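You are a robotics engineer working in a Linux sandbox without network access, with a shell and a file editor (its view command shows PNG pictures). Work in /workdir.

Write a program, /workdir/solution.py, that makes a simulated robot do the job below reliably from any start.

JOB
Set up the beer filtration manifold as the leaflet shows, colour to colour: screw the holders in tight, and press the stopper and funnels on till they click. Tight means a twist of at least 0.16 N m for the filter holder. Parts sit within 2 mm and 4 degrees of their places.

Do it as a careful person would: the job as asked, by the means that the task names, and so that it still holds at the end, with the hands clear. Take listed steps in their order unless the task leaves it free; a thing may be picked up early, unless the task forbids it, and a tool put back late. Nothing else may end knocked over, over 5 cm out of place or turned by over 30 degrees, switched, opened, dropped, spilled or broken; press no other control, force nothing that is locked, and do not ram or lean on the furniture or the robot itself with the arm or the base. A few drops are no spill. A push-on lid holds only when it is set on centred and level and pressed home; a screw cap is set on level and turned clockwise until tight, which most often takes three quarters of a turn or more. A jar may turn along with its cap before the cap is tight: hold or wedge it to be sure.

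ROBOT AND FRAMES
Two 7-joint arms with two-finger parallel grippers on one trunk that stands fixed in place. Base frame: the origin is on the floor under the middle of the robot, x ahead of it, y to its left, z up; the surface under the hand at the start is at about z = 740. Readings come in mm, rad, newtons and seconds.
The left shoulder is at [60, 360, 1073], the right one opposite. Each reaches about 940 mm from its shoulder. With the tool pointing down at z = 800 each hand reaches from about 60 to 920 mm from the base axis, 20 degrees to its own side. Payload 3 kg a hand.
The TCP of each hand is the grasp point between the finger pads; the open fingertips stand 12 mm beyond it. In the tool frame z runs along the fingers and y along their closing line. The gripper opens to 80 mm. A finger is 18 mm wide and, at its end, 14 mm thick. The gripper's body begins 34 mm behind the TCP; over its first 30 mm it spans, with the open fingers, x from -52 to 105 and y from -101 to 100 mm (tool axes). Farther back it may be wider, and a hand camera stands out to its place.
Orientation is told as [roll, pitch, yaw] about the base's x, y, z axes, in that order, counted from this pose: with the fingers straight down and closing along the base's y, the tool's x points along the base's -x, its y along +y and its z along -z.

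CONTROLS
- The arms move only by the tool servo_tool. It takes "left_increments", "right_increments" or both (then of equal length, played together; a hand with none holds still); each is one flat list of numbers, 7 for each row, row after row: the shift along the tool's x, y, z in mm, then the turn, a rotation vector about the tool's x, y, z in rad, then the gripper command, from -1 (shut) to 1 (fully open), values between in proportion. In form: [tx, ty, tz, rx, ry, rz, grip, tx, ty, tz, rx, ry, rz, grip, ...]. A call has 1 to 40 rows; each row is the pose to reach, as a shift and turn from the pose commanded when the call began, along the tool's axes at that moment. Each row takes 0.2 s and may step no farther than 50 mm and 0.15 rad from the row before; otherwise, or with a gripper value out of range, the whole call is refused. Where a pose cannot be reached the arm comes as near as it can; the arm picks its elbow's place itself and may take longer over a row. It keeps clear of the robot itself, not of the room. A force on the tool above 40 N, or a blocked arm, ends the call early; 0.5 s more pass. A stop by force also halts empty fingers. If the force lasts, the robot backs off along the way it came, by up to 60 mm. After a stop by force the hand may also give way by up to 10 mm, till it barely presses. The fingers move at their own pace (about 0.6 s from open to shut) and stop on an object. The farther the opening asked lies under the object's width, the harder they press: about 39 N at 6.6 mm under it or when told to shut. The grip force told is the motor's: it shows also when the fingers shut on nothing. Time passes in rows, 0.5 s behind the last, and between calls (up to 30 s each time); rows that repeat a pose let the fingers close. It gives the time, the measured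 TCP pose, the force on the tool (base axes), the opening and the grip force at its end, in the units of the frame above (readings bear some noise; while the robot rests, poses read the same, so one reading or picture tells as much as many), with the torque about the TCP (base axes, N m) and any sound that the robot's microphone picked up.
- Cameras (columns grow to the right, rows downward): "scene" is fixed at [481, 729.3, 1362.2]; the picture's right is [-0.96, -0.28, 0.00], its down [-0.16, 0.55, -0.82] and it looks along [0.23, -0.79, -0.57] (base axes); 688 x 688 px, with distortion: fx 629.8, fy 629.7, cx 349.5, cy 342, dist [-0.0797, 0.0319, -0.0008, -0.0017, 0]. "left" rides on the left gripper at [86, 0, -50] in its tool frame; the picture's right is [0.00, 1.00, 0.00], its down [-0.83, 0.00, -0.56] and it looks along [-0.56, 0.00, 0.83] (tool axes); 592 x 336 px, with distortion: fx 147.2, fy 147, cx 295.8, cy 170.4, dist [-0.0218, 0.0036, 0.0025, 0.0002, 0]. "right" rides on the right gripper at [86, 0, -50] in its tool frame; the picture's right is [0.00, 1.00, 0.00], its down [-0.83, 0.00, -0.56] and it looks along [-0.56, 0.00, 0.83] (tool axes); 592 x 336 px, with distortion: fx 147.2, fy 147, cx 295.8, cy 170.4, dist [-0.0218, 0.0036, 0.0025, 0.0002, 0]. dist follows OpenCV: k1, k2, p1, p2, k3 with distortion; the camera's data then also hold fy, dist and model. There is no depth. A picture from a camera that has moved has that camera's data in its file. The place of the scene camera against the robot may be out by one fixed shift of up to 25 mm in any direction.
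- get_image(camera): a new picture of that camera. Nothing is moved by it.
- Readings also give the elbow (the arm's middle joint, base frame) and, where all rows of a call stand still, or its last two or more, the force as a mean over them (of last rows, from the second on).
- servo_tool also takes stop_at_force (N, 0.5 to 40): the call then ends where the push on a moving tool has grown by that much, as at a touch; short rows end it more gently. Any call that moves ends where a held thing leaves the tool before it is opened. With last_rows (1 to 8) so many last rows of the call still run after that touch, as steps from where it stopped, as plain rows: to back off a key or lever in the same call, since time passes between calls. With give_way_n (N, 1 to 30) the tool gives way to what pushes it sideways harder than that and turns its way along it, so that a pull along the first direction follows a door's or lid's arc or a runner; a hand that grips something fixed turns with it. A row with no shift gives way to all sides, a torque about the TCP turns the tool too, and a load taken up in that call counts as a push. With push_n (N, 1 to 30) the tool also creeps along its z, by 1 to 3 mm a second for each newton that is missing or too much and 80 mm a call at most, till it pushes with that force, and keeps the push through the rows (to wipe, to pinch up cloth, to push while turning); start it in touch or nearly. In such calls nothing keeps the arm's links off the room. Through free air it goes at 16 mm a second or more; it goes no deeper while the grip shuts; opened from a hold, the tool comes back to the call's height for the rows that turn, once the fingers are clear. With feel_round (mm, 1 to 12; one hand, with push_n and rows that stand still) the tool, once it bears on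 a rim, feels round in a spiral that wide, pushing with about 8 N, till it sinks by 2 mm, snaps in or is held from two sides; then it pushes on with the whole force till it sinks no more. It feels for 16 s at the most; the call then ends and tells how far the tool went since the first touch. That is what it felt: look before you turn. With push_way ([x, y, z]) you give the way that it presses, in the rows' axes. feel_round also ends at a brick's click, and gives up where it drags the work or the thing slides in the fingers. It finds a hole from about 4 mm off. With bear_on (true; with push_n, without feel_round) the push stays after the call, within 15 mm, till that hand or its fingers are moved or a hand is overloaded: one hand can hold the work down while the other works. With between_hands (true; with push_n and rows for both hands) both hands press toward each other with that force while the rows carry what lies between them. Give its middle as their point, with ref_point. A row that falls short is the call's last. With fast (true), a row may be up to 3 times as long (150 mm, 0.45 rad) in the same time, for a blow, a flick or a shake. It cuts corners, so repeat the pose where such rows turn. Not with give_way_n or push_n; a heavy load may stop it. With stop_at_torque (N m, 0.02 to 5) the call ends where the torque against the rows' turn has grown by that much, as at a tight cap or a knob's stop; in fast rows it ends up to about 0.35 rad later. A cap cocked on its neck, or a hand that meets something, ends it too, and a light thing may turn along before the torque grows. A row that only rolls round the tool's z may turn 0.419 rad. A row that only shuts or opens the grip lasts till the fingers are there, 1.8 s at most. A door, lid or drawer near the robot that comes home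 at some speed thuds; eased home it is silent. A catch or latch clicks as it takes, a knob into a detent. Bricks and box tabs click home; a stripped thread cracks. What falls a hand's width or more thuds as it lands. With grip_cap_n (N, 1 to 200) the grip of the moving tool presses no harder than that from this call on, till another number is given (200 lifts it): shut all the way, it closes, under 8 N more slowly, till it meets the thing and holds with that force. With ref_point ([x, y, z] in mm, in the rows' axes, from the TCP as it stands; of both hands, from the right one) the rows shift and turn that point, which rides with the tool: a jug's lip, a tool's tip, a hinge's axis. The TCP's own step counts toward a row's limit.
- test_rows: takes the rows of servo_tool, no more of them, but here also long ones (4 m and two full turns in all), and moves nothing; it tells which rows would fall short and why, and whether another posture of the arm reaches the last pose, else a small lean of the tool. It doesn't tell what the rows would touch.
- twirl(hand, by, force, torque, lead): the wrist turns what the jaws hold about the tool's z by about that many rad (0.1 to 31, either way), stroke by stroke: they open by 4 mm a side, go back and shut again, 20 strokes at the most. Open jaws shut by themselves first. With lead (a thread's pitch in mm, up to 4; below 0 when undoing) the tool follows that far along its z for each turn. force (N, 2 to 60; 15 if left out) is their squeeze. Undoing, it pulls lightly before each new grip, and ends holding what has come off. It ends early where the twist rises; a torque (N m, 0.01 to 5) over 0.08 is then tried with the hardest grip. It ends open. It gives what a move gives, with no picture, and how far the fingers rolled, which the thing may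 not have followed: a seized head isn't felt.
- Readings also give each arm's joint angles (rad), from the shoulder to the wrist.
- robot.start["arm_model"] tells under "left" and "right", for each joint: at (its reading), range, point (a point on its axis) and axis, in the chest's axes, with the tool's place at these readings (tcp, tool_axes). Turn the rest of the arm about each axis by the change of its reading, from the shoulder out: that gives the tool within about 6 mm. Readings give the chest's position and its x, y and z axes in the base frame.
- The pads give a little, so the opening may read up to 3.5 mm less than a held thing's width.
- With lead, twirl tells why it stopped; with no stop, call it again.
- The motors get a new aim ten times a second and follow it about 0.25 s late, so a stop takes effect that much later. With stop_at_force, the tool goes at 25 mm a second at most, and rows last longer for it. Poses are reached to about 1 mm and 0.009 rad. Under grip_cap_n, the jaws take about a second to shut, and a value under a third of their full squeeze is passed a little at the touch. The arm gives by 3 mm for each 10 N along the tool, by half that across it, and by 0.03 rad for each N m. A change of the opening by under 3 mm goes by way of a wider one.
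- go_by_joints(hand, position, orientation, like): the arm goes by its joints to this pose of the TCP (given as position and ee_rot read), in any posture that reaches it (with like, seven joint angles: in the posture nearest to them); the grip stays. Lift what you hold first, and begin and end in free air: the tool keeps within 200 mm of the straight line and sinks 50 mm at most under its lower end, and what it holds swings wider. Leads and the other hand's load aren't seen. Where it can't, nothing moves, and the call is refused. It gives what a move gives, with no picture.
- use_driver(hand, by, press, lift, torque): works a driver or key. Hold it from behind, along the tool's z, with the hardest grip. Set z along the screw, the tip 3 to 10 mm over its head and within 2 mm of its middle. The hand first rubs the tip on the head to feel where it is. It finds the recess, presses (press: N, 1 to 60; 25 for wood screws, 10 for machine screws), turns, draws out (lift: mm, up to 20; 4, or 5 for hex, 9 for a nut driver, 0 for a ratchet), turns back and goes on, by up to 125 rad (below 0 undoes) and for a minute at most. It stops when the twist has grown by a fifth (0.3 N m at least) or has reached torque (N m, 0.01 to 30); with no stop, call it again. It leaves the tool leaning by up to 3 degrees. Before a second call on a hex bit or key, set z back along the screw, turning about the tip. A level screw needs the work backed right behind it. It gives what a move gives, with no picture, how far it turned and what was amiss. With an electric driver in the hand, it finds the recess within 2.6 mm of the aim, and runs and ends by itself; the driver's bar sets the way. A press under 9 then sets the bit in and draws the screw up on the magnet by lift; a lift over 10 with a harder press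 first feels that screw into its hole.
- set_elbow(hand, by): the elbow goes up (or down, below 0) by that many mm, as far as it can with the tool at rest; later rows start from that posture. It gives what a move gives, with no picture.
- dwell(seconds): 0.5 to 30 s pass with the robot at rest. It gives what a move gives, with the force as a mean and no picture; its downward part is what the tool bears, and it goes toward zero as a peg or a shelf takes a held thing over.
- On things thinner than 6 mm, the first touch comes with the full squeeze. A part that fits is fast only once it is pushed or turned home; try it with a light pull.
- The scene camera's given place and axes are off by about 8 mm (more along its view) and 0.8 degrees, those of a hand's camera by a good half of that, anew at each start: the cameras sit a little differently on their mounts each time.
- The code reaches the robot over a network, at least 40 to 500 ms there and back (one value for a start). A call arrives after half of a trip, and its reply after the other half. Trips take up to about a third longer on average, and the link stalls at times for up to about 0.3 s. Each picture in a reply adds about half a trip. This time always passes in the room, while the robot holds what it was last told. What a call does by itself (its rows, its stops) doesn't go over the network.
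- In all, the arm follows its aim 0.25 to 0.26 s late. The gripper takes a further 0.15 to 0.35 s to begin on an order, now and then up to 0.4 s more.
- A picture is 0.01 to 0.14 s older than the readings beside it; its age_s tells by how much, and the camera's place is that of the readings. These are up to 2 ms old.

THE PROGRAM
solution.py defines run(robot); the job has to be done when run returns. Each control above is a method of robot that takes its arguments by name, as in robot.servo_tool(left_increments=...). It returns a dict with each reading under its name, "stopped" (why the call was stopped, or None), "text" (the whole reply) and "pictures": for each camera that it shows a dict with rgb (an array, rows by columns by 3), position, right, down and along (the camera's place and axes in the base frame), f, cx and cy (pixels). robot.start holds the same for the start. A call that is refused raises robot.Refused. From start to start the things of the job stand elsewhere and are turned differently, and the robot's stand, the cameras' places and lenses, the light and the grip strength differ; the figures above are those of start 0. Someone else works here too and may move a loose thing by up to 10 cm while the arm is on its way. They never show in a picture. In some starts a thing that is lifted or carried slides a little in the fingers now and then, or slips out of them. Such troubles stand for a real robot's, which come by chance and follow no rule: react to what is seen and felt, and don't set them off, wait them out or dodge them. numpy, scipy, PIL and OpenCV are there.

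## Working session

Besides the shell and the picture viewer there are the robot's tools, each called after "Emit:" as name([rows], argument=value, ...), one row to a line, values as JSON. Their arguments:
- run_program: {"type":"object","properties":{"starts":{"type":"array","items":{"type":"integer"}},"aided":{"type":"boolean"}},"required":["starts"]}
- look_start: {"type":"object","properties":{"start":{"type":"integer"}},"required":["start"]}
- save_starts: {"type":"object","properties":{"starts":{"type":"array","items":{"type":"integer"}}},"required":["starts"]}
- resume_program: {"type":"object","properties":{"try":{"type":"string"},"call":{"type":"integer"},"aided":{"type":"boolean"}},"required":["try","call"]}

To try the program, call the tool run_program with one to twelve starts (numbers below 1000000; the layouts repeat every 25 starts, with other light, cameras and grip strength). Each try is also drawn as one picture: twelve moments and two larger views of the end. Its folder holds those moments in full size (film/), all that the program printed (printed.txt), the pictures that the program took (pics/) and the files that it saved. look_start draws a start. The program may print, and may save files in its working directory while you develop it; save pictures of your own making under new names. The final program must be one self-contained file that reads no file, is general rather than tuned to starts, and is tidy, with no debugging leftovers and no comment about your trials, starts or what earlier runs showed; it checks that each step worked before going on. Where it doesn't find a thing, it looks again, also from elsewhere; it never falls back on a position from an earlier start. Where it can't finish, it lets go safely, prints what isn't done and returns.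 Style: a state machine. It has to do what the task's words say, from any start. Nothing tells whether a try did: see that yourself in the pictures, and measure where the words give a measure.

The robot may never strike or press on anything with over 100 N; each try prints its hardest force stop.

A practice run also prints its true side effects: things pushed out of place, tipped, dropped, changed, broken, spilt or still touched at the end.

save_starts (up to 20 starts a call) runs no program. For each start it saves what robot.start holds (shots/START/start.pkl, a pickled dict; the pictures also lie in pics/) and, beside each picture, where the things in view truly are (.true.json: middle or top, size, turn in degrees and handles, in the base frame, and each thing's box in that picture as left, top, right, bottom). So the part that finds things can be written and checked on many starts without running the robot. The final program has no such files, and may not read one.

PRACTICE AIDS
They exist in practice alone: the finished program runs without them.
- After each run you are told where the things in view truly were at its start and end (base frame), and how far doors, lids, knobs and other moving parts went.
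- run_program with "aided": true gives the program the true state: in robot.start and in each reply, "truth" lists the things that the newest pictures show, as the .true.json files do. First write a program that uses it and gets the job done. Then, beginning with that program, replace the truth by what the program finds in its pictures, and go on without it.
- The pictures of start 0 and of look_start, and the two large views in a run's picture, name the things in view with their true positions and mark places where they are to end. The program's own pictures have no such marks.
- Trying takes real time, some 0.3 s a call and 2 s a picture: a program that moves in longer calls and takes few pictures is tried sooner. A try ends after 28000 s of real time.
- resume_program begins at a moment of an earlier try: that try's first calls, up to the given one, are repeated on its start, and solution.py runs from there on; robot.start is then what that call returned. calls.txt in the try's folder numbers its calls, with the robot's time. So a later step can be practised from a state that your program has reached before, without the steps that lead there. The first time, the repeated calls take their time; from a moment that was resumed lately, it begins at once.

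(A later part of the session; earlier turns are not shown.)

```bash
cd /workdir && cat src/b_sight.py
```

```text
# ---------------------------------------------------------------------------- seeing

def camera_axes(shot):
    u, _, v = np.linalg.svd(np.column_stack([shot["right"], shot["down"], shot["along"]]))
    return u @ v


class Mount:
    """Where a hand's camera really sits: its shift from the TCP and its turn, in its given axes."""

    def __init__(self, shot, tcp):
        self.given = np.r_[(shot["position"] - tcp) @ camera_axes(shot), 0, 0, 0]
        self.adopt(self.given)

    def adopt(self, values):
        self.shift, self.turn = values[:3], Rotation.from_rotvec(values[3:6]).as_matrix()

    def calibrate(self, sightings, middle, bearing):
        """Makes sightings (picture, place along the manifold, point) agree; gives the manifold's middle and bearing."""
        pictures, places, points = zip(*sightings)
        rays = np.array([unit((point - pic.origin) @ pic.axes) for pic, point in zip(pictures, points)])
        tcps, axes = np.array([pic.tcp for pic in pictures]), np.array([pic.given_axes for pic in pictures])
        start = np.r_[self.given, middle, bearing]
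        spread = np.r_[np.repeat([6, 0.008], 3), 20, 20, 0.1]

        def misfit(x):
            self.adopt(x)
            marks = np.r_[x[6:8], 0] + np.outer(places, spokes(x[8])) + np.array(points) * UP
            seen = (np.einsum("ni,nij->nj", marks - tcps, axes) - self.shift) @ self.turn
            return np.r_[(unit(seen) - rays).ravel() / 0.001, (x - start) / spread]

        best = least_squares(misfit, start, loss="soft_l1", x_scale=spread).x
        self.adopt(best)
        return best[6:8], best[8], np.median(abs(misfit(best)[:-9]))


class Picture:
    """A hand camera's picture. Its colours are told against the green of the bench."""

    def __init__(self, shot, mount, tcp, tool, width):
        self.shot, self.mount, self.given_axes = shot, mount, camera_axes(shot)
        self.tcp, self.tool, self.width = tcp, tool, width

    @property
    def origin(self):
        return self.tcp + self.given_axes @ self.mount.shift

    @property
    def axes(self):
        return self.given_axes @ self.mount.turn

    @cached_property
    def maps(self):
        rgb = cv2.GaussianBlur(self.shot["rgb"].astype(np.float32), (0, 0), 0.6)
        log = np.log(rgb + 6)
        tone = np.dstack([log[..., 0] - log[..., 1], log[..., 2] - log[..., 1], log.mean(2)])
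        bench = np.median(tone[(tone[..., 0] < -0.06) & (tone[..., 1] < 0.03) & (tone[..., 2] > 3.4)], axis=0)
        red, blue, light = np.moveaxis(tone - bench, 2, 0)
        greyness, tint = 0.87 * red + 0.49 * blue, np.hypot(red - 0.16, blue - 0.09)
        uncoloured = soft((0.33 - tint) / 0.06)
        black = uncoloured * soft((-0.75 - light) / 0.15)
        grey = soft((0.22 - tint) / 0.05) * soft((greyness - 0.085) / 0.03) * (1 - black)
        shade = cv2.dilate(light, np.ones((15, 15))) - light
        mottled = grey * soft((shade - 0.27) / 0.12)
        return {"light": rgb.mean(2) / np.exp(bench[2]), "warm": (rgb[..., 0] - rgb[..., 2]) / np.exp(bench[2]),
                "bench": soft((0.085 - greyness) / 0.03) * soft((0.16 - np.hypot(red, blue)) / 0.04) * (1 - black),
                "grey": grey, "white": grey * soft((light + 0.1) / 0.12), "black": black,
                "dim": soft((shade - 0.3) / 0.1), "uncoloured": uncoloured,
                "mottled": mottled, "plain": uncoloured * (1 - mottled) * (1 - black),
                "red": soft((red - 0.55) / 0.15) * soft((blue + 0.2) / 0.1), "blue": soft((blue - red - 0.45) / 0.2),
                "orange": soft((-0.2 - blue) / 0.15) * soft((red - 0.3) / 0.1)}

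    def project(self, points):
        x, y, z = np.float32(self.axes.T @ (points - self.origin).reshape(-1, 3).T)
        depth = np.maximum(z, 0.3 * np.sqrt(x * x + y * y) + 1e-6)
        x, y = x / depth, y / depth
        k1, k2, p1, p2, k3 = map(float, self.shot["dist"])
        r2 = x * x + y * y
        gain = 1 + r2 * (k1 + r2 * (k2 + r2 * k3)) + 2 * (p1 * y + p2 * x)
        pixels = [self.shot["f"] * (x * gain + p2 * r2) + self.shot["cx"], self.shot["fy"] * (y * gain + p1 * r2) + self.shot["cy"]]
        return np.float32(np.stack(pixels, -1)).reshape(*points.shape[:-1], 2)

    def veil(self, posts=()):
        """An image that is NaN where the hand or one of the posts shows, and 0 elsewhere."""
        hand = [lattice((-21, 21), (-104, 104), (-34, -48)), *finger_outline(self.width, 1), *finger_outline(self.width, -1)]
        outlines = [self.project(self.tcp + piece @ self.tool.T) for piece in hand]
        if len(posts):
            circle = spokes(np.linspace(0, 2 * np.pi, 14, endpoint=False))
            tops = posts[:, None, [0, 1, 3]] + posts[:, None, 2:3] * circle
            feet = tops * [1, 1, 0] + BENCH * UP
            outlines += list(self.project(np.hstack([tops, feet])))
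        covered = np.zeros(self.shot["rgb"].shape[:2], np.uint8)
        for outline in outlines:
            cv2.fillConvexPoly(covered, cv2.convexHull(outline.round().astype(np.int32)), 1)
        return np.where(cv2.dilate(covered, np.ones((3, 3))), np.float32("nan"), np.float32(0))

    def sample(self, image, points):
        """The image's values at these points (rows of points), NaN outside it."""
        pixels = self.project(points).reshape(-1, points.shape[-2], 2)
        values = [cv2.remap(image, pixels[k:k + 30000], None, cv2.INTER_LINEAR, borderValue=np.nan)
                  for k in range(0, len(pixels), 30000)]
        return np.vstack(values).reshape(points.shape[:-1])

    def likeness(self, looks, colour, tops, veil):
        """How much a thing with these looks seems to stand at each of the tops, and how well it would show."""
        sight = self.origin - tops
        weight = np.minimum(1, (250 / np.linalg.norm(sight, axis=1)) ** 2)
        if looks[0].colour == "own":
            weight *= np.hypot(sight[:, 0], sight[:, 1]) > looks[0].r + 0.25 * sight[:, 2]
        facing, score = np.exp(1j * heading(sight)), np.ones(len(tops))
        shares = []
        for look in looks:
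            rim = look.r * facing[:, None] * np.exp(1j * arc_angles(look.arc, 6))
            points = tops[:, None] + np.stack([rim.real, rim.imag, np.full(rim.shape, look.z)], -1)
            values = self.sample(self.maps[colour if look.colour == "own" else look.colour] + veil, points)
            shown = np.isfinite(values).sum(1)
            score *= np.minimum(1, (np.nansum(values, 1) + 0.1) / (0.85 * shown + 0.1))
            shares.append(shown / values.shape[1])
        return score, weight * shares[0] * np.mean(shares, 0)

    def fit(self, edges, top, reach, posts=()):
        """Shifts an upright thing from top, by up to reach, onto its edges. Gives the top and the share that agrees."""
        top = np.array(top, float)
        veil = self.veil(posts)
        images = [self.maps[edge.channel] + veil for edge in edges]
        span = max(0.7, 0.9 * np.linalg.norm(self.origin - top) / self.shot["f"])
        normals = [spokes(heading(self.origin - top) + arc_angles(edge.arc, (edge.arc[1] - edge.arc[0]) // 5))
                   for edge in edges]

        def contrast(shift, outward):
            steps = []
            for edge, normal, image in zip(edges, normals, images):
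                points = top + shift + edge.z * UP + (edge.r + outward) * normal
                steps.append((self.sample(image, points - span * normal) - self.sample(image, points + span * normal))
                             / edge.step)
            return np.concatenate(steps, -1)

        shifts = lattice(*2 * [np.arange(-reach, reach + 0.1, 0.8)], (0,))
        top += shifts[np.nansum(np.tanh(contrast(shifts[:, None], 0)), 1).argmax()]
        design = np.vstack(normals) + UP
        outward = np.linspace(-1.6, 1.6, 17) * span
        for _ in range(2):
            profile = contrast(0, outward[:, None, None])
            shown = np.isfinite(profile).all(0)
            profile = np.where(shown, profile, 0)
            peak = np.maximum(profile - 0.7 * profile.max(0), 0) + 1e-9
            offset = outward @ peak / peak.sum(0)
            trust = np.clip(profile.max(0), 0, 1) * (abs(outward[profile.argmax(0)]) < outward[-1])
            change = np.zeros(3)
            for _ in range(6):
                weight = trust / (1 + ((offset - design @ change) / (0.5 * span)) ** 2)
                change = np.linalg.solve(design.T @ (design * weight[:, None]) + np.diag([0.1, 0.1, 4]),
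                                         design.T @ (weight * offset))
            top[:2] += change[:2]
        return top, weight.sum() / max(shown.sum(), 0.6 * len(shown))


def locate(pictures, looks, colour, z, area, posts=(), slack=0):
    """The likeliest tops at height z within the area (x0, x1, y0, y1), as (score, top), the best first."""
    cell = 4
    xs, ys = np.arange(*area[:2], cell), np.arange(*area[2:], cell)
    tops = lattice(xs, ys, (z,)).reshape(len(xs), len(ys), 3)
    veils = [pic.veil(posts) for pic in pictures]
    total, weights, hints = np.zeros((3, len(xs), len(ys)))
    for pic, veil in zip(pictures, veils):
        plane = pic.sample(pic.maps[colour if looks[0].colour == "own" else looks[0].colour] + veil, tops + looks[0].z * UP)
        hints += cv2.dilate(np.uint8(plane > 0.5), np.ones((2 * int((looks[0].r + slack) / cell) + 3,) * 2))
    live = hints >= min(2, len(pictures))
    if not live.any():
        return []
    for pic, veil in zip(pictures, veils):
        score, weight = np.zeros((2, len(xs), len(ys)))
        score[live], weight[live] = pic.likeness(looks, colour, tops[live], veil)
        total += weight * cv2.dilate(score * (weight > 0.03), np.ones((2 * (slack // cell) + 1,) * 2))
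        weights += weight
    total = cv2.GaussianBlur(total / (weights + 0.15), (0, 0), 0.6 + slack / 8)
    found = []
    while len(found) < 6 and total.max() > 0.12:
        top = tops[np.unravel_index(total.argmax(), total.shape)]
        found.append((total.max(), top))
        total[np.linalg.norm(tops - top, axis=2) < 36] = 0
    return found


class Bench:
    """What is known to stand on the bench."""

    AREA = (220, 960, -680, 680)

    def __init__(self):
        self.middle = self.bearing = None
        self.parts = [Part(kind, colour if kind in COLOUR_CODED else None) for kind, colour in STEPS]
        self.leaflet = np.zeros((0, 4))

    @property
    def along(self):
        return spokes(self.bearing)[:2]

    @property
    def back(self):
        """The level direction across the manifold, away from the robot."""
        across = np.array([self.along[1], -self.along[0]])
        return across * np.sign(across[0])

    def over(self, port, z):
        return np.r_[self.middle + PORTS[port] * self.along, z]

    def manifold(self):
        rows = [(s, 0, 17, 50) for s in np.linspace(-114, 114, 20)]
        rows += [(s, 0, 19, PORT_TOP - BENCH) for s in PORTS.values()]
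        rows += [(s, t, 10, 60) for s in (-122, 122) for t in (-14, 0, 14)]
        rows += [(s, t, 13, 6) for s in (-110, 110) for t in (-40, -25, 25, 40)]
        rows += [(s, 0, 8, 42) for s in (-156, -146, -136, 134)]
        s, t, radius, height = np.array(rows, float).T
        return np.column_stack([self.middle + np.outer(s, self.along) + np.outer(t, self.back), radius, BENCH + height])

    def things(self, without=None):
        """The manifold and the parts as posts."""
        parts = [(*part.top[:2], part.kind.radius, part.top[2]) for part in self.parts
                 if part.top is not None and part is not without]
        return np.vstack([self.manifold(), *parts])

    @property
    def stands(self):
        return np.array([part.stand for part in self.parts if part.stand]).reshape(-1, 4)

    def posts(self, without=None):
        """All that the hand has to keep clear of."""
        return np.vstack([self.things(without), self.stands, self.leaflet])

    def find_ports(self, pictures):
        """Looks for a red and a blue port at the manifold's length from each other."""
        reds, blues = (locate(pictures, PORT_LOOKS, colour, PORT_TOP, self.AREA, slack=8) for colour in ("red", "blue"))
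        pairs = [(a * b, red, blue) for (a, red), (b, blue) in product(reds, blues)
                 if abs(np.linalg.norm(red - blue) - (PORTS["blue"] - PORTS["red"])) < 20]
        if pairs:
            _, red, blue = max(pairs, key=lambda pair: pair[0])
            self.middle, self.bearing = (red + blue)[:2] / 2, heading(blue - red)
        return bool(pairs)

    def calibrate(self, pictures):
        """Fits one hand's camera mount and the manifold's place to close pictures of the ports."""
        for reach, count in [(18, 1), (12, 2), (8, 3), (8, len(pictures)), (2, len(pictures))]:
            sightings, misfit = [], np.inf
            for pic, port in product(pictures[:count], PORTS):
                top, share = pic.fit(PORT_EDGES, self.over(port, PORT_TOP), reach)
                if share > 0.55 and unit(pic.origin - top)[2] > STEEP:
                    sightings.append((pic, PORTS[port], top + PORT_EDGES[0].z * UP))
            if sightings:
                self.middle, self.bearing, misfit = pictures[0].mount.calibrate(sightings, self.middle, self.bearing)
        self.log = (len(sightings), misfit)
        return len(sightings) >= 8 and misfit < 1.5

    def find_part(self, part, pictures, allowed=lambda top: True):
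        """Sets the top of a part that stands in these pictures; tells whether it does."""
        kind = part.kind
        area = (*self.AREA[:2], self.middle[1] - 580, self.middle[1] + 580)
        others = self.things(without=part)
        hiding = others if kind.name in STANDS else np.vstack([others, self.stands])
        for score, top in locate(pictures, kind.looks, part.colour, BENCH + kind.rest, area, hiding):
            if allowed(top) and gaps(top[None] * [1, 1, 0], others)[0] > kind.radius - 12:
                self.scores.append((str(part), round(float(score), 2), top[:2]))
                if score > 0.25 and part.top is None:
                    part.top = top
        if part.top is not None and kind.name in STANDS:
            part.stand = (*part.top[:2], *STANDS[kind.name])
        return part.top is not None

    def take_stock(self, pictures):
        """Looks in these pictures for each part whose place isn't known; gives those still missing."""
        def by_gasket(top):
            gaskets = [part.stand for part in self.parts if part.kind is GASKET and part.stand]
            return any(abs(np.hypot(*(top[:2] - stand[:2])) - 70) < 15 for stand in gaskets)

        for kind in (HOLDER, FUNNEL, GASKET, DISC, STOPPER, LID):
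            for part in self.parts:
                if part.kind is kind and part.top is None:
                    self.find_part(part, pictures, by_gasket if kind is DISC else lambda top: True)
        return [part for part in self.parts if part.top is None]

    def update(self, pic):
        """Corrects the places of the loose parts that the picture shows, and forgets those that are gone."""
        for part in self.parts:
            if part.port or part.top is None:
                continue
            others = self.things(without=part)
            nearby = part.top + lattice((-8, -4, 0, 4, 8), (-8, -4, 0, 4, 8), (0,))
            score, weight = pic.likeness(part.kind.looks, part.colour, nearby, pic.veil(others))
            if weight.min() > 0.6 and score.max() < 0.15:
                print('   gone', part, part.top, score.max())
                part.top = None
            elif weight.min() > 0.6 and np.linalg.norm(pic.origin - part.top) < 220:
                top, share = pic.fit(part.kind.edges, part.top, 6, others)
                if share > 0.6:
                    part.top = top

    def find_leaflet(self, pictures):
        """Models the wide pale patch behind the manifold as a slope that rises from its front edge."""
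        cell = 12
        behind, beside = np.arange(40, 440, cell), np.arange(-480, 480, cell)
        places = self.middle + lattice(behind, beside) @ np.array([self.back, self.along])
        points = np.column_stack([places, np.full(len(places), BENCH)]).reshape(len(behind), -1, 3)
        bench, pale = np.zeros((2, *points.shape[:2]))
        for pic in pictures:
            veil = pic.veil(np.vstack([self.things(), self.stands]))
            bench += np.nan_to_num(pic.sample(pic.maps["bench"] + veil, points))
            pale += np.nan_to_num(pic.sample(pic.maps["grey"] + veil, points))
        patch = cv2.morphologyEx(np.uint8(pale > 2 * bench + 0.5), cv2.MORPH_OPEN, np.ones((5, 9)))
        rise = np.cumsum(np.maximum.accumulate(patch, axis=0), axis=0).ravel() * cell * 1.45
        posts = np.column_stack([places, np.full(len(places), 0.75 * cell), BENCH + rise])
        self.leaflet = posts[(rise > 0) & (rise < 300)]
```

```bash
cd /workdir && cat src/c_move.py
```

```text
# ---------------------------------------------------------------------------- moving

class Trouble(Exception):
    """Something went otherwise than planned; the step can be tried again."""


class Pose(namedtuple("Pose", "position yaw tilt")):
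    """A pose of the TCP. The tool tilts only about its closing line; yaw counts whole turns of the wrist."""

    @property
    def axes(self):
        return tool_axes(self.yaw, self.tilt)

    def shifted(self, shift):
        return self._replace(position=self.position + shift)

    def at_least(self, z):
        return self.shifted(max(0, z - self.position[2]) * UP)

    def steps_to(self, other):
        count = int(max(np.linalg.norm(other.position - self.position) / 20, abs(other.yaw - self.yaw) / 0.2)) + 2
        return [Pose(*(a + u * (b - a) for a, b in zip(self, other))) for u in np.linspace(0, 1, count)]


def holding(offset, top, yaw, tilt):
    """The pose that brings the point at this offset in the tool frame to top."""
    return Pose(top - tool_axes(yaw, tilt) @ offset, yaw, tilt)


class Arm:
    """One arm with its gripper and its camera."""

    WRIST, WRIST_OFFSET, SPAN = 207, 88, 706

    def __init__(self, robot, side):
        self.robot, self.side, self.reply = robot, side, robot.start
        self.sign = 1 if side == "left" else -1
        self.shoulder = np.array([60.0, 360 * self.sign, 1073])
        self.park = Pose(np.array([420.0, 430 * self.sign, 1000]), 0.0, 0.2)
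        self.mount = Mount(robot.start["pictures"][side], self.position)
        self.opening = 80.0

    def read(self, name):
        return np.array(self.reply[f"{self.side}_{name}"], float)

    @property
    def position(self):
        return self.read("position")

    @property
    def width(self):
        return float(self.read("grip_width"))

    @property
    def angles(self):
        """Yaw, tilt and roll, with the whole turns of the yaw taken from the last joint."""
        roll, tilt, yaw = self.read("ee_rot")
        wound = heading(self.position - self.shoulder) + self.sign * self.read("joint angles")[6]
        return np.array([yaw + 2 * np.pi * np.round((wound - yaw) / (2 * np.pi)), tilt, roll])

    @property
    def pose(self):
        return Pose(self.position, *self.angles[:2])

    def yaws(self, point):
        """The yaws that the wrist can take over this point, and how far each is from an easy one."""
        ahead = heading(point - self.shoulder)
        yaws = ahead + self.sign * np.arange(-3.2, 1.61, 0.16)
        return zip(yaws, abs(yaws - ahead / 2))

    def stretch(self, pose):
        """How far the wrist would be from the shoulder."""
        fingers = pose.axes[:, 2]
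        wrist = pose.position - self.WRIST * fingers - self.shoulder
        return np.hypot(wrist @ fingers, np.linalg.norm(np.cross(wrist, fingers)) - self.WRIST_OFFSET)

    def reaches(self, pose):
        return self.stretch(pose) < self.SPAN and self.sign * pose.position[1] > -270

    def outline(self, pose, hand):
        """The hand's points at this pose, with the underside of the forearm."""
        axes = pose.axes
        wrist = pose.position - self.WRIST * axes[:, 2]
        inward = unit(self.shoulder - wrist)
        forearm = lattice((40, 80, 130, 190, 250), (-40, 0, 40), (-58,)) @ [inward, np.cross(UP, inward), UP]
        return np.vstack([pose.position + hand @ axes.T, wrist + forearm])

    def servo(self, rows, **options):
        grip = self.opening / 40 - 1
        increments = [float(value) for row in rows for value in (*row, grip)]
        self.reply = self.robot.servo_tool(**{f"{self.side}_increments": increments}, **options)

    def glide(self, goal, pace, **options):
        """One call in a straight line from the measured pose; it starts and ends softly unless it feels its way."""
        start, turn = self.angles, np.r_[goal.yaw, goal.tilt, 0] - self.angles
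        shift, axes = goal.position - self.position, tool_axes(*self.angles)
        count = int(np.ceil(max(np.linalg.norm(shift) / pace, np.linalg.norm(turn) / 0.13, 1e-3)))
        speed = np.ones(min(count, 40))
        if count > 1 and not options:
            speed = np.r_[0.3, 0.7, speed[1:], 0.7, 0.3, 0]
        self.servo([np.r_[u * shift @ axes, Rotation.from_matrix(axes.T @ tool_axes(*(start + u * turn))).as_rotvec()]
                    for u in np.cumsum(speed) / speed.sum()], **options)

    def move(self, goal, pace=40):
        """Goes in a straight line through free air."""
        for _ in range(5):
            now = self.pose
            if np.linalg.norm(goal.position - now.position) < 3 and abs(goal.yaw - now.yaw) + abs(goal.tilt - now.tilt) < 0.03:
                return
            share = min(1, 2.6 / max(abs(goal.yaw - now.yaw), 1e-6), 30 * pace / max(np.linalg.norm(goal.position - now.position), 1))
            self.glide(Pose(*(a + share * (b - a) for a, b in zip(now, goal))), pace)
            if self.reply["stopped"]:
                raise Trouble(f"the {self.side} arm was stopped: {self.reply['stopped']}")
        raise Trouble(f"the {self.side} arm can't get to its place")

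    def align(self, goal):
        """Takes out what is left of the error in the level directions and in the angles."""
        for _ in range(4):
            error = (goal.position - self.position) * [1, 1, 0]
            if np.linalg.norm(error) < 0.3 and abs(self.angles - [goal.yaw, goal.tilt, 0]).max() < 0.008:
                break
            self.glide(goal._replace(position=self.position + error), 5)

    def lower(self, z, pace, force):
        """Goes straight down to z; tells whether that force stopped it."""
        drop = self.position[2] - z
        if drop <= 0.2:
            return False
        down = -tool_axes(*self.angles)[2]
        count = min(40, int(np.ceil(drop / pace)))
        self.servo([np.r_[down * drop * (k + 1) / count, 0, 0, 0] for k in range(count)], stop_at_force=force)
        return bool(self.reply["stopped"])

    def set_fingers(self, opening, **options):
        self.opening = min(80.0, opening)
        self.servo(np.zeros((3, 6)), **options)

    def look(self):
        """Takes a picture once the arm is at rest."""
        for _ in range(4):
            before = self.position
            self.reply = self.robot.dwell(seconds=0.5)
            if np.linalg.norm(self.position - before) < 0.3:
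                break
        shot = self.robot.get_image(camera=self.side)["pictures"][self.side]
        return Picture(shot, self.mount, self.position, tool_axes(*self.angles), self.width)


# ---------------------------------------------------------------------------- planning

Plan = namedtuple("Plan", "cost arm pick place")
FINGER_ROOM = 14  # how much wider than a part the fingers open
SAFE_Z = BENCH + 90  # over every loose part, wherever it may have got to


def best_grip(arm, kind, top, tilt, posts, banned=()):
    """The cheapest (cost, pose) at this tilt from which the arm holds a part at top, or None."""
    hand, offset = hand_outline(kind.width + FINGER_ROOM), grip_offset(kind, tilt)
    best = None
    for yaw, twist in sorted(arm.yaws(top), key=lambda pair: pair[1]):
        if best and best[0] < 3 * twist:
            break
        pose = holding(offset, top, yaw, tilt)
        if any(side == arm.side and abs(yaw - bad) < 0.4 for side, bad in banned):
            continue
        if arm.reaches(pose) and arm.reaches(pose.shifted(60 * UP).at_least(BENCH + 150)):
            room = gaps(arm.outline(pose, hand), posts).min()
            cost = 3 * twist + 3 * max(0, 8 - room) + 0.15 * max(0, arm.stretch(pose) - 670)
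            if room > 3 and (best is None or cost < best[0]):
                best = cost, pose
    return best


def plan_transfer(arms, part, goal, posts, banned=()):
    """The cheapest Plan for one arm to bring the part's top to goal, or None."""
    around_goal = posts[np.linalg.norm(posts[:, :2] - goal[:2], axis=1) > 2]
    plans = []
    for tilt, arm in product((0, -0.1, 0.1, -0.2, 0.2, -0.35, 0.35, -0.5, 0.5), arms):
        base = 30 * abs(tilt) + 0.01 * abs(part.top[1] - arm.shoulder[1])
        if abs(tilt) > part.kind.lean or any(plan.cost < base for plan in plans):
            continue
        place = best_grip(arm, part.kind, goal, tilt, around_goal)
        pick = place and best_grip(arm, part.kind, part.top, tilt, posts, banned)
        if pick:
            plans.append(Plan(base + pick[0] + place[0], arm, pick[1], place[1]))
    return min(plans, key=lambda plan: plan.cost, default=None)


def plan_view(arm, kind, top, yaw, posts, standoff=45):
    """A pose near this yaw from which the arm's camera sees a part at top closely and wholly."""
    hand = hand_outline(arm.opening)
    rim = top + kind.radius * spokes(np.linspace(0, 2 * np.pi, 10, endpoint=False)) - min(kind.height, 12) * UP
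    choices = [(2 * abs(turn - yaw) + 0.06 * lift + 0.05 * more + 10 * abs(tilt), turn, lift, more, tilt)
               for (turn, _), lift, more, tilt in product(arm.yaws(top), (0, 40, 90), (0, 40), (0, -0.25))]
    best = None
    for cost, turn, lift, more, tilt in sorted(choices):
        if best and best[0] < cost:
            break
        height = max(SAFE_Z + 65, top[2] + 100) + lift
        camera = np.r_[top[:2], height] - (standoff + more) * spokes(turn)
        pose = holding(np.array([86, 0, -50]), camera, turn, tilt).at_least(SAFE_Z + 15)
        if arm.reaches(pose) and gaps(arm.outline(pose, hand), posts).min() > 10:
            rays = rim + np.linspace(0.05, 1, 16)[:, None, None] * (camera - rim)
            others = posts[np.linalg.norm(posts[:, :2] - top[:2], axis=1) > 2]
            cost += 20 * (gaps(rays.reshape(-1, 3), others).reshape(16, -1).min(0) < 1).mean()
            if best is None or cost < best[0]:
                best = cost, pose
    if best is None:
        raise Trouble(f"there is no view of the {kind.name}")
    return best[1]


def plan_way(arm, goal, hand, posts):
    """Poses that lead to goal: up, across (if need be by way of a point nearer the robot) and down."""
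    start = arm.pose
    for inward, z in product((0, 130), np.arange(SAFE_Z + 15, 1050, 20)):
        way = [start.at_least(z), goal.at_least(z)]
        if inward:
            middle = Pose(*((a + b) / 2 for a, b in zip(*way)))
            way.insert(1, middle.shifted([-inward, 0, 0]))
        poses = [pose for a, b in zip(way, way[1:]) for pose in a.steps_to(b)]
        outlines = (arm.outline(pose, hand) for pose in poses)
        if all(points[:, 2].min() > SAFE_Z and gaps(points, posts).min() > 9 for points in outlines):
            if max(map(arm.stretch, poses)) < arm.SPAN + 9:
                return way + [goal]
    raise Trouble(f"there is no free way for the {arm.side} hand")
```

```bash
cd /workdir && cat dev/layouts.py dev/ds.py dev/u1.py dev/u3.py dev/mont.py; ls runs; ls runs/$(ls runs | tail -1); sed -n '/^def run/,$p' dev/collector.py
```

```text
import json
M=[(710,-60),(510,40),(660,40),(560,40),(610,90),(610,40),(510,-60),(610,-10),(610,-10),(560,-60),(660,40),(660,-60),(560,40),(660,-110),(610,-10),(660,90),(560,40),(660,90),(610,-10),(610,40),(610,-10),(610,40),(560,40),(560,-60),(560,-110)]
M[17]=(660,40); M[19]=(610,90)
def layout(i):
    T={}
    for c in ['scene','left','right']:
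        for t in json.load(open(f'/workdir/shots/{i%25}/pics/000_{c}.true.json'))['things']:
            T[(t['name'],tuple(t['centre']))]=t
    return list(T.values())
import pickle,glob,numpy as np
from layouts import layout,M
STARTS=[100,101,102,105,106,108,111,113,117,118,119,123]
def load(s): return np.array(M[s%25],float),pickle.load(open(f'/workdir/runs/011_start{s}/data.pkl','rb'))[1]
def start(s):
    import json,cv2
    out={}
    for c in ['scene','left','right']:
        j=json.load(open(f'/workdir/runs/011_start{s}/pics/000_{c}.json')); j['rgb']=cv2.imread(f'/workdir/runs/011_start{s}/pics/000_{c}.png')[...,::-1].copy(); out[c]=j
    return out
import sys,time,pickle
from ds import *; from lib1 import rpy2R
src=open('/workdir/src/a_model.py').read()+open('/workdir/src/b_sight.py').read()
exec(compile(src,'src','exec'))
np.set_printoptions(precision=2,suppress=True,linewidth=200)
NM={'filter holder':'holder','filter funnel':'funnel','funnel lid':'lid','rubber stopper':'stopper','sintered disc':'disc','gasket ring':'gasket'}
def setup(s):
    m,d=load(s); mounts={h:Mount(*[(e['pic'],e['p']) for e in d if e['hand']==h][0]) for h in('left','right')}
    for e in d: e['P']=Picture(e['pic'],mounts[e['hand']],e['p'],rpy2R(e['rpy']),80)
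    return m,d
if __name__=='__main__':
  for s in map(int,sys.argv[1:]) if sys.argv[1:] else STARTS:
    t0=time.time(); m,d=setup(s); B=Bench(); B.scores=[]
    ok=B.find_ports([e['P'] for e in d if e['tag'] in('S1','S2')]); t1=time.time()
    print(s,'ports',ok,B.middle-m if ok else '',end=' ')
    if not ok: continue
    for h in('left','right'):
        ok=B.calibrate([e['P'] for e in d if e['tag']=='C' and e['hand']==h]); print(ok,B.middle-m,'%.2f'%((B.bearing-np.pi/2)*95),B.log[0],'%.2f'%B.log[1],end=' ')
    t2=time.time(); pics=[e['P'] for e in d if e['tag'] in('S1','S2','S3','C')]
    out=[]
    for k in (HOLDER,FUNNEL,GASKET,DISC,STOPPER,LID):
        for p in B.parts:
            if p.kind is k:
                n=len(B.scores); ok=B.find_part(p,pics,*([lambda top:any(g.kind is GASKET and g.top is not None and abs(np.linalg.norm(g.top-top)-70)<15 for g in B.parts)] if k is DISC else []))
                T=np.array([t['centre'][:2] for t in layout(s) if NM.get(t['name'])==k.name])
                out.append(f"{k.name[:4]} {';'.join('%.2f'%a[1] for a in B.scores[n:n+3])}/{np.linalg.norm(T-p.top[:2],axis=1).min():.0f}" if ok else f'MISSING {p} {B.scores[n:n+2]}')
    t3=time.time(); B.find_leaflet(pics)
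    print(f't {t1-t0:.1f} {t2-t1:.1f} {t3-t2:.1f} {time.time()-t3:.1f}\n    ',*out,'leaf',len(B.leaflet))
import sys,time,pickle,copy
from ds import *
src=''.join(open('/workdir/src/'+f).read() for f in('a_model.py','b_sight.py','c_move.py'))
exec(compile(src,'src','exec'))
np.set_printoptions(precision=2,suppress=True,linewidth=200)
NM={'filter holder':'holder','filter funnel':'funnel','funnel lid':'lid','rubber stopper':'stopper','sintered disc':'disc','gasket ring':'gasket'}
class Rb: start=pickle.load(open('/workdir/shots/0/start.pkl','rb'))
def world(i):
    B=Bench(); B.middle=np.array(M[i],float); B.bearing=np.pi/2; T=layout(i)
    for k in (HOLDER,STOPPER,DISC,GASKET,FUNNEL,LID):
        ts=sorted([t for t in T if NM.get(t['name'])==k.name],key=lambda t:-t['centre'][1])
        for p,t in zip([p for p in B.parts if p.kind is k],ts):
            p.top=np.array([*t['centre'][:2],BENCH+k.rest])
            if k.name in STANDS: p.stand=(*p.top[:2],*STANDS[k.name])
    L=[t for t in T if 'leaflet' in t['name']]
    return B,L
if __name__=='__main__':
  arms=[Arm(Rb,'left'),Arm(Rb,'right')]
  for i in range(25):
    B,L=world(i); out=[]; t0=time.time()
    if i<3: print(L)
    for p,(k,c) in zip(B.parts,STEPS):
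        if p.top is None: out.append('?'); continue
        g=B.over(c,BENCH+k.home); pl=plan_transfer(arms,p,g,B.posts(without=p))
        if pl is None: out.append(f'**{k.name} NONE**')
        elif pl.pick.tilt or pl.cost>12: out.append(f'{k.name}:{pl.arm.side[0]} t{pl.pick.tilt} y{pl.pick.yaw:.1f} c{pl.cost:.0f}')
        p.top=g; p.port=c
    print(i,'%.1fs'%(time.time()-t0),*out,sep=' | ')
import sys,cv2,numpy as np
def mont(files,out,cols=2,scale=1.6,crop=None):
    ims=[]
    for f in files:
        im=cv2.imread(f) if isinstance(f,str) else f
        if crop: im=im[crop[1]:crop[3],crop[0]:crop[2]]
        im=cv2.resize(im,None,fx=scale,fy=scale,interpolation=cv2.INTER_CUBIC)
        if isinstance(f,str): cv2.putText(im,f.split('/')[-1],(3,14),0,0.5,(0,255,255),1)
        ims.append(im)
    h=max(i.shape[0] for i in ims); w=max(i.shape[1] for i in ims)
    ims=[cv2.copyMakeBorder(i,0,h-i.shape[0],0,w-i.shape[1],0) for i in ims]
    while len(ims)%cols: ims.append(ims[0]*0)
    cv2.imwrite(out,np.vstack([np.hstack(ims[i:i+cols]) for i in range(0,len(ims),cols)]))
if __name__=='__main__':
    a=sys.argv
    crop=None if a[4]=='-' else list(map(int,a[4].split(',')))
    mont(a[5:],a[1],int(a[2]),float(a[3]),crop)
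003_start2
004_start0
005_start0
006_start1
007_start0
008_start0
009_start0
010_start0
011_start100
011_start101
011_start102
011_start105
011_start106
011_start108
011_start111
011_start113
011_start117
011_start118
011_start119
011_start123
calls.txt
data.pkl
film
film.png
pics
printed.txt
solution.py
def run(robot):
    st={'r':robot.start}
    L=Arm(robot,'left',st); Rr=Arm(robot,'right',st)
    tr=[(t['name'],t['centre'][0],t['centre'][1]) for t in robot.start['truth']]
    m,parts=max(TAB,key=lambda e:sum(any(a[0]==b[0] and abs(a[1]-b[1])+abs(a[2]-b[2])<4 for b in tr) for a in e[1]))
    m=np.array(m,float); data=[]; rng=np.random.default_rng(int(abs(robot.start['left_force'][0])*100+m[0]))
    def shot(A,tag):
        r=robot.get_image(camera=A.hand)
        data.append(dict(hand=A.hand,tag=tag,p=A.p,rpy=A.rpy,pic=r['pictures'][A.hand],truth=r['truth']))
    def fit(A,p):
        s=np.array([60,360*A.sign]); v=p[:2]-s; d=np.linalg.norm(v)
        return np.r_[s+v*min(1,785/d),p[2]]
    for A in (L,Rr):
        A.go([430,430*A.sign,1000],0,0.2,hold=1,step=45); shot(A,'S1')
    for A in (L,Rr):
        s=A.sign
        A.go([430,130*s,1000],0,0.2,hold=1,step=45); shot(A,'S2')
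        A.go([m[0]+20,m[1]+330*s,950],0,0,hold=1,step=45); shot(A,'S3')
        for dx,dy,z,yaw in [(50,40,940,0),(0,70,880,1.4),(40,60,865,0.3),(45,-30,870,-0.2),(0,-50,880,-1.4)]:
            p=fit(A,np.array([m[0]+dx,m[1]+dy*s,z]))
            A.go(p,yaw*s,0,hold=1,step=45,rstep=0.145); shot(A,'C')
        A.go(A.cp+[0,0,20])
        for n,x,y,top in sorted(parts,key=lambda t:t[2]*s):
            if (y>m[1])!=(s>0): continue
            head=np.arctan2(y-360*s,x-60)
            A.go(fit(A,np.array([x,y,max(835,top+50)])),np.clip(head+rng.uniform(-0.7,0.7),-0.9,0.9),rng.choice([0,0,-0.15]),hold=1,step=45,rstep=0.145,grip=opening(rng.uniform(50,80))); shot(A,n)
        A.go([430,430*s,1000],0,0,step=45)
    pickle.dump((m,data),open('data.pkl','wb'))
```

View /workdir/start0/pics/000_scene.png

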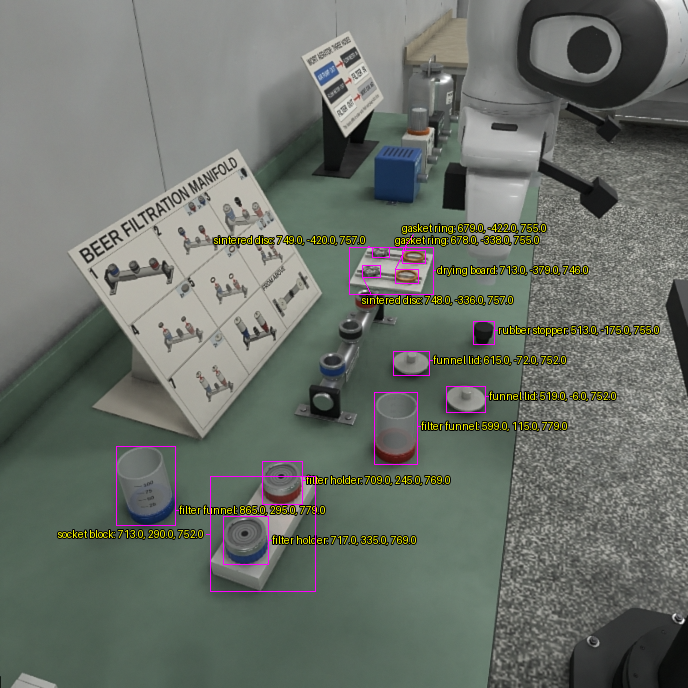

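```bash
cd /workdir && grep -h -i -E "twirl|twist|heard|rolled|stopped" runs/00[4-9]*/printed.txt runs/010*/printed.txt | cut -c1-420 | head -40; cat runs/009_start0/calls.txt | head -30 | cut -c1-200
```

```text
1.6056427955627441 dict_keys(['stopped', 'text', 'time_s', 'left_position', 'left_ee_rot', 'left_force', 'left_moment', 'left_grip_width', 'left_finger_force', 'left_joint angles', 'left_elbow', 'right_position', 'right_ee_rot', 'right_force', 'right_moment', 'right_grip_width', 'right_finger_force', 'right_joint angles', 'right_elbow', "left joints allow a turn about the tool's z of", 'chest position', 'chest axes',
1.349611520767212 dict_keys(['stopped', 'text', 'taken', 'truth', 'pictures']) dict_keys(['left'])
put t 34.0 p [717.2, 335.5, 787.6] rot [0.0, 0.002, 1.204] F [-0.7, -1.6, 0.4] M [0.01, 0.02, 0.01] w 45.6 ff 19.1 stop stopped in row 14 (left hand): the force on the tool changed by as much as was asked; the commanded pose now lies on the row's line, as far along as the tool got ["stopped in row 14 (left hand): the force on the tool changed by as much as was asked; the commanded pose now lies on the row's line, as 
put t 105.8 p [518.4, -5.8, 764.8] rot [0.0, 0.004, 0.002] F [0.3, 0.2, -0.2] M [0.01, 0.01, 0.0] w 13.2 ff 17.8 stop stopped in row 14 (left hand): the force on the tool changed by as much as was asked; the commanded pose now lies on the row's line, as far along as the tool got ["stopped in row 14 (left hand): the force on the tool changed by as much as was asked; the commanded pose now lies on the row's line, as fa
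put t 145.4 p [512.3, -175.7, 768.9] rot [0.0, 0.004, 0.002] F [-0.3, 1.3, 0.3] M [0.01, 0.0, -0.03] w 31.0 ff 18.2 stop stopped in row 14 (left hand): the force on the tool changed by as much as was asked; the commanded pose now lies on the row's line, as far along as the tool got ["stopped in row 14 (left hand): the force on the tool changed by as much as was asked; the commanded pose now lies on the row's line, as
in t 20.9 p [711.0, 34.0, 852.7] rot [0.0, 0.002, 0.0] F [-1.0, 0.6, -1.4] M [-0.01, 0.02, 0.01] w 45.3 ff 39.0 stop stopped in row 7 (left hand): the force on the tool changed by as much as was asked; the commanded pose now lies on the row's line, as far along as the tool got ["stopped in row 7 (left hand): the force on the tool changed by as much as was asked; the commanded pose now lies on the row's line, as far a
twirl t 76.8 p [709.8, 34.8, 846.8] rot [-0.009, -0.002, -2.431] F [-0.8, 0.9, 0.0] M [0.01, 0.01, -0.02] w 68.5 ff 0.0 stop None ['left_mean force: [-0.06, -0.25, -0.12]', 'right_mean force: [0.04, -0.28, -0.02]', 'fingers rolled: 14.992', 'strokes: 6']
twirl t 120.6 p [707.2, -122.2, 855.6] rot [-0.001, -0.002, 0.0] F [-0.2, -0.1, 0.0] M [0.03, 0.02, -0.01] w 0.1 ff 12.1 stop the jaws are shut, and hold nothing ['left_mean force: [-0.01, -0.15, 0.08]', 'right_mean force: [-0.06, -0.21, 0.1]', 'fingers rolled: 0.0', 'strokes: 0', 'stopped: the jaws are shut, and hold nothing']
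in t 144.4 p [710.9, -60.1, 837.8] rot [-0.002, 0.002, 0.0] F [-2.7, -0.1, -0.2] M [0.0, 0.07, 0.02] w 30.4 ff 39.2 stop stopped in row 8 (left hand): the force on the tool changed by as much as was asked; the commanded pose now lies on the row's line, as far along as the tool got ["stopped in row 8 (left hand): the force on the tool changed by as much as was asked; the commanded pose now lies on the row's line, as f
press t 151.1 p [709.8, -60.2, 829.9] rot [-0.002, 0.002, 0.0] F [-13.2, 5.2, 7.6] M [0.03, 0.08, 0.0] w 30.4 ff 39.1 stop None ['heard: snap']
twirl t 92.9 p [709.9, 34.9, 841.7] rot [-0.003, -0.007, 2.194] F [0.9, 0.1, 0.5] M [0.02, 0.05, -0.02] w 69.3 ff 0.0 stop the twist at the wrist rose to the torque asked for ['left_mean force: [0.24, -0.12, -0.1]', 'right_mean force: [0.11, -0.18, -0.05]', 'fingers rolled: 1.1', 'strokes: 3', 'stopped: the twist at the wrist rose to the torque asked for']
start t 92.9 p [709.9, 35.2, 841.9] rot [-2.000e-03 -5.000e-03 -4.115e+00] F [0.0, -1.1, -0.3] M [0.01, -0.01, 0.02] w 69.5 ff 0.1 ['left_mean force: [0.04, -0.17, -0.1]', 'fingers rolled: 1.1', 'strokes: 3', 'stopped: the twist at the wrist rose to the torque asked for']
press t 195.0 p [711.1, 34.7, 907.7] rot [0.005 0.002 0.005] F [3.1, 2.2, 2.8] M [0.05, 0.01, -0.02] w 51.8 ff 38.6 ['heard: snap']
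1 2.2 s servo_tool
2 5.5 s servo_tool
3 10.4 s servo_tool
4 11.9 s servo_tool
5 14.1 s servo_tool
6 16.9 s servo_tool
7 17.9 s servo_tool
8 18.1 s get_image
9 19.8 s servo_tool
10 20.0 s get_image
11 75.7 s twirl
12 76.5 s servo_tool
13 92.9 s twirl
14 93.1 s get_image
15 95.3 s servo_tool
16 97.3 s servo_tool
17 98.5 s servo_tool
18 99.8 s servo_tool
19 101.0 s servo_tool
20 102.2 s servo_tool
21 103.5 s servo_tool
22 104.7 s servo_tool
23 107.0 s servo_tool
24 108.1 s servo_tool
25 108.9 s servo_tool
26 109.1 s get_image
27 110.0 s servo_tool
28 110.1 s get_image
29 111.0 s servo_tool
30 114.1 s servo_tool
```

```bash
cd /workdir && sed -n '/^def run/,$p' runs/008_start0/solution.py | head -60; sed -n '/^def run/,$p' runs/007_start0/solution.py | head -60; cd dev && python u1.py 100 117 2>&1 | tail
```

```text
def run(robot):
    st={'r':robot.start}
    L=Arm(robot,'left',st); Rr=Arm(robot,'right',st)
    Rr.go([450,-450,1000],down(0))
    for p,port in [([716,335,790],[711,34.7]),([708,245,790],[711,-155.3])]:
        L.go([*p[:2],900],down(0),grip=opening(66))
        L.go(p,step=15,stop_at_force=10); L.brief('down')
        L.shut(-1); L.brief('shut')
        L.go([*p[:2],900],step=15); L.brief('up')
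        L.go([*port,900]); L.go([*port,862]); L.pic()
        L.go([*port,825],step=2,stop_at_force=4); L.brief('in')
        truth(robot,L,['filter holder'])
        if port[1]>0:
            r=robot.twirl(hand='left',by=15,force=20,torque=0.22,lead=3); st['r']=r; L.sync(); L.grip=opening(r['left_grip_width']); L.brief('twirl')
            truth(robot,L,['filter holder'])
        else:
            L.call([[0,0,0,0,0,0,-1]]*3,push_n=5); L.brief('push')
            for k in range(4):
                L.call([[0,0,0,0,0,0.2*i,-1] for i in range(1,4)],push_n=5,stop_at_torque=0.2); L.brief('turn')
            truth(robot,L,['filter holder'])
            L.shut(opening(60)); L.go(L.cp,down(0))
            r=robot.twirl(hand='left',by=15,force=20,torque=0.22,lead=3); st['r']=r; L.sync(); L.grip=opening(r['left_grip_width']); L.brief('twirl')
            truth(robot,L,['filter holder'])
        L.shut(opening(66))
        L.up(60); L.go([*port,900],down(0)); 
        truth(robot,L,['filter holder'])
    p=[512,-175,770]; port=[711,-60.3]
    L.go([*p[:2],900],down(0),grip=opening(50))
    L.go(p,step=15,stop_at_force=10); L.brief('down')
    L.shut(-1); L.brief('shut')
    L.go([*p[:2],900],step=15); L.brief('up')
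    L.go([*port,900]); L.go([*port,850]); L.pic()
    L.go([*port,820],step=2,stop_at_force=4); L.brief('in')
    for k in range(8):
        L.up(-1.5); L.brief('press')
        if L.st['r']['left_force'][2]>28: break
    truth(robot,L,['rubber stopper'])
    L.shut(opening(50)); L.up(60)
    truth(robot,L,['rubber stopper'])
    L.go([760,-155,880]); L.pic('h1')
    L.go([790,-155,865]); L.pic('h2')
    L.go([720,-155,865]); L.pic('h3')
    L.go([720,-155,900]);
    c=robot.start['pictures']['scene']; P=c['position']+c['along']*400+c['down']*80
    z=c['down']/np.linalg.norm(c['down']); x=c['along']-z*(z@c['along']); x/=np.linalg.norm(x)
    Rs=np.array([x,np.cross(z,x),z]).T
    L.go([550,350,1050],down(1.0),grip=1)
    L.go(P,Rs,hold=3); L.brief('show'); L.pic('hand1','scene')
    L.go(P,Rs@Rot.from_rotvec([0,0,np.pi/2]).as_matrix(),hold=3); L.brief('show'); L.pic('hand2','scene')
    L.go(P,Rs@Rot.from_rotvec([0,0,np.pi]).as_matrix(),hold=3); L.brief('show'); L.pic('hand3','scene')
    L.go(P,Rs@Rot.from_rotvec([0,0,np.pi/2]).as_matrix(),hold=3)
    L.go(P,Rs,hold=3);
    L.go(c['position']+c['along']*300,Rs@Rot.from_rotvec([0,-1.0,0]).as_matrix(),hold=3); L.brief('show'); L.pic('hand4','scene')
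    L.go([550,350,1050],down(1.0),grip=1)
    L.go([500,400,1000],down(0.0),grip=1)
def run(robot):
    st={'r':robot.start}
    L=Arm(robot,'left',st); Rr=Arm(robot,'right',st)
    Rr.go([450,-450,1000],down(0))
    c=robot.start['pictures']['scene']; P=c['position']+c['along']*200+c['down']*0
    # side view: tool z = camera down, tool x = away from camera
    z=c['down']/np.linalg.norm(c['down']); x=c['along']-z*(z@c['along']); x/=np.linalg.norm(x)
    Rs=np.array([x,np.cross(z,x),z]).T
    Ru=Rs@Rot.from_rotvec([0,-0.55,0]).as_matrix()
    for name,p,yaw in [('holder',[717,335,788],1.2),('funnel',[599,115,805],0.9),('lid',[519,-6,765],0),('stopper',[513,-175,770],0)]:
        L.go([*p[:2],900],down(yaw),grip=1)
        L.go(p,step=15,stop_at_force=10); L.brief(name+' down')
        L.shut(-1,grip_cap_n=20); L.brief('shut')
        L.pic(name+'_held0')
        L.go([*p[:2],900],step=15); L.brief('up')
        L.pic(name+'_held')
        L.go([550,350,1050],down(1.0))
        L.go(P,Rs); L.brief('show'); L.pic(name+'_side','scene')
        L.go(P,Ru); L.brief('show'); L.pic(name+'_under','scene')
        L.go([550,350,1050],down(1.0))
        L.go([*p[:2],900],down(yaw))
        L.go([*p[:2],p[2]+25],down(yaw),step=15)
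        L.go([*p[:2],p[2]-2],step=2,stop_at_force=4); L.brief('put')
        L.shut(1)
        L.go([*p[:2],900])
100 ports True [-2.  0.] True [0.22 0.13] 0.49 9 0.20 True [-0.11 -0.01] -0.23 10 0.35 t 0.5 2.2 11.5 0.1
     hold 0.32;0.13/6 hold 0.80;0.22/3 funn 0.89/1 funn 0.77/1 gask 0.60;0.60;0.18/2 gask 0.61;0.16;0.16/3 disc 0.65;0.59;0.34/8 disc 0.59;0.34/4 stop 0.39/4 lid 0.97;0.94;0.49/1 lid 0.94;0.49;0.43/2 leaf 947
117 ports True [-2. -6.] True [-0.38  0.11] -0.30 10 0.79 True [0.01 0.1 ] -0.33 11 0.66 t 0.4 2.3 9.4 0.1
     hold 0.85;0.13/1 hold 0.75;0.14/1 funn 0.63/2 funn 0.69/2 gask 0.56;0.33;0.14/1 gask 0.33/1 disc 0.67;0.65/9 disc 0.65/6 stop 0.89;0.13/2 lid 0.97;0.96;0.57/2 lid 0.96;0.57;0.45/2 leaf 821
```

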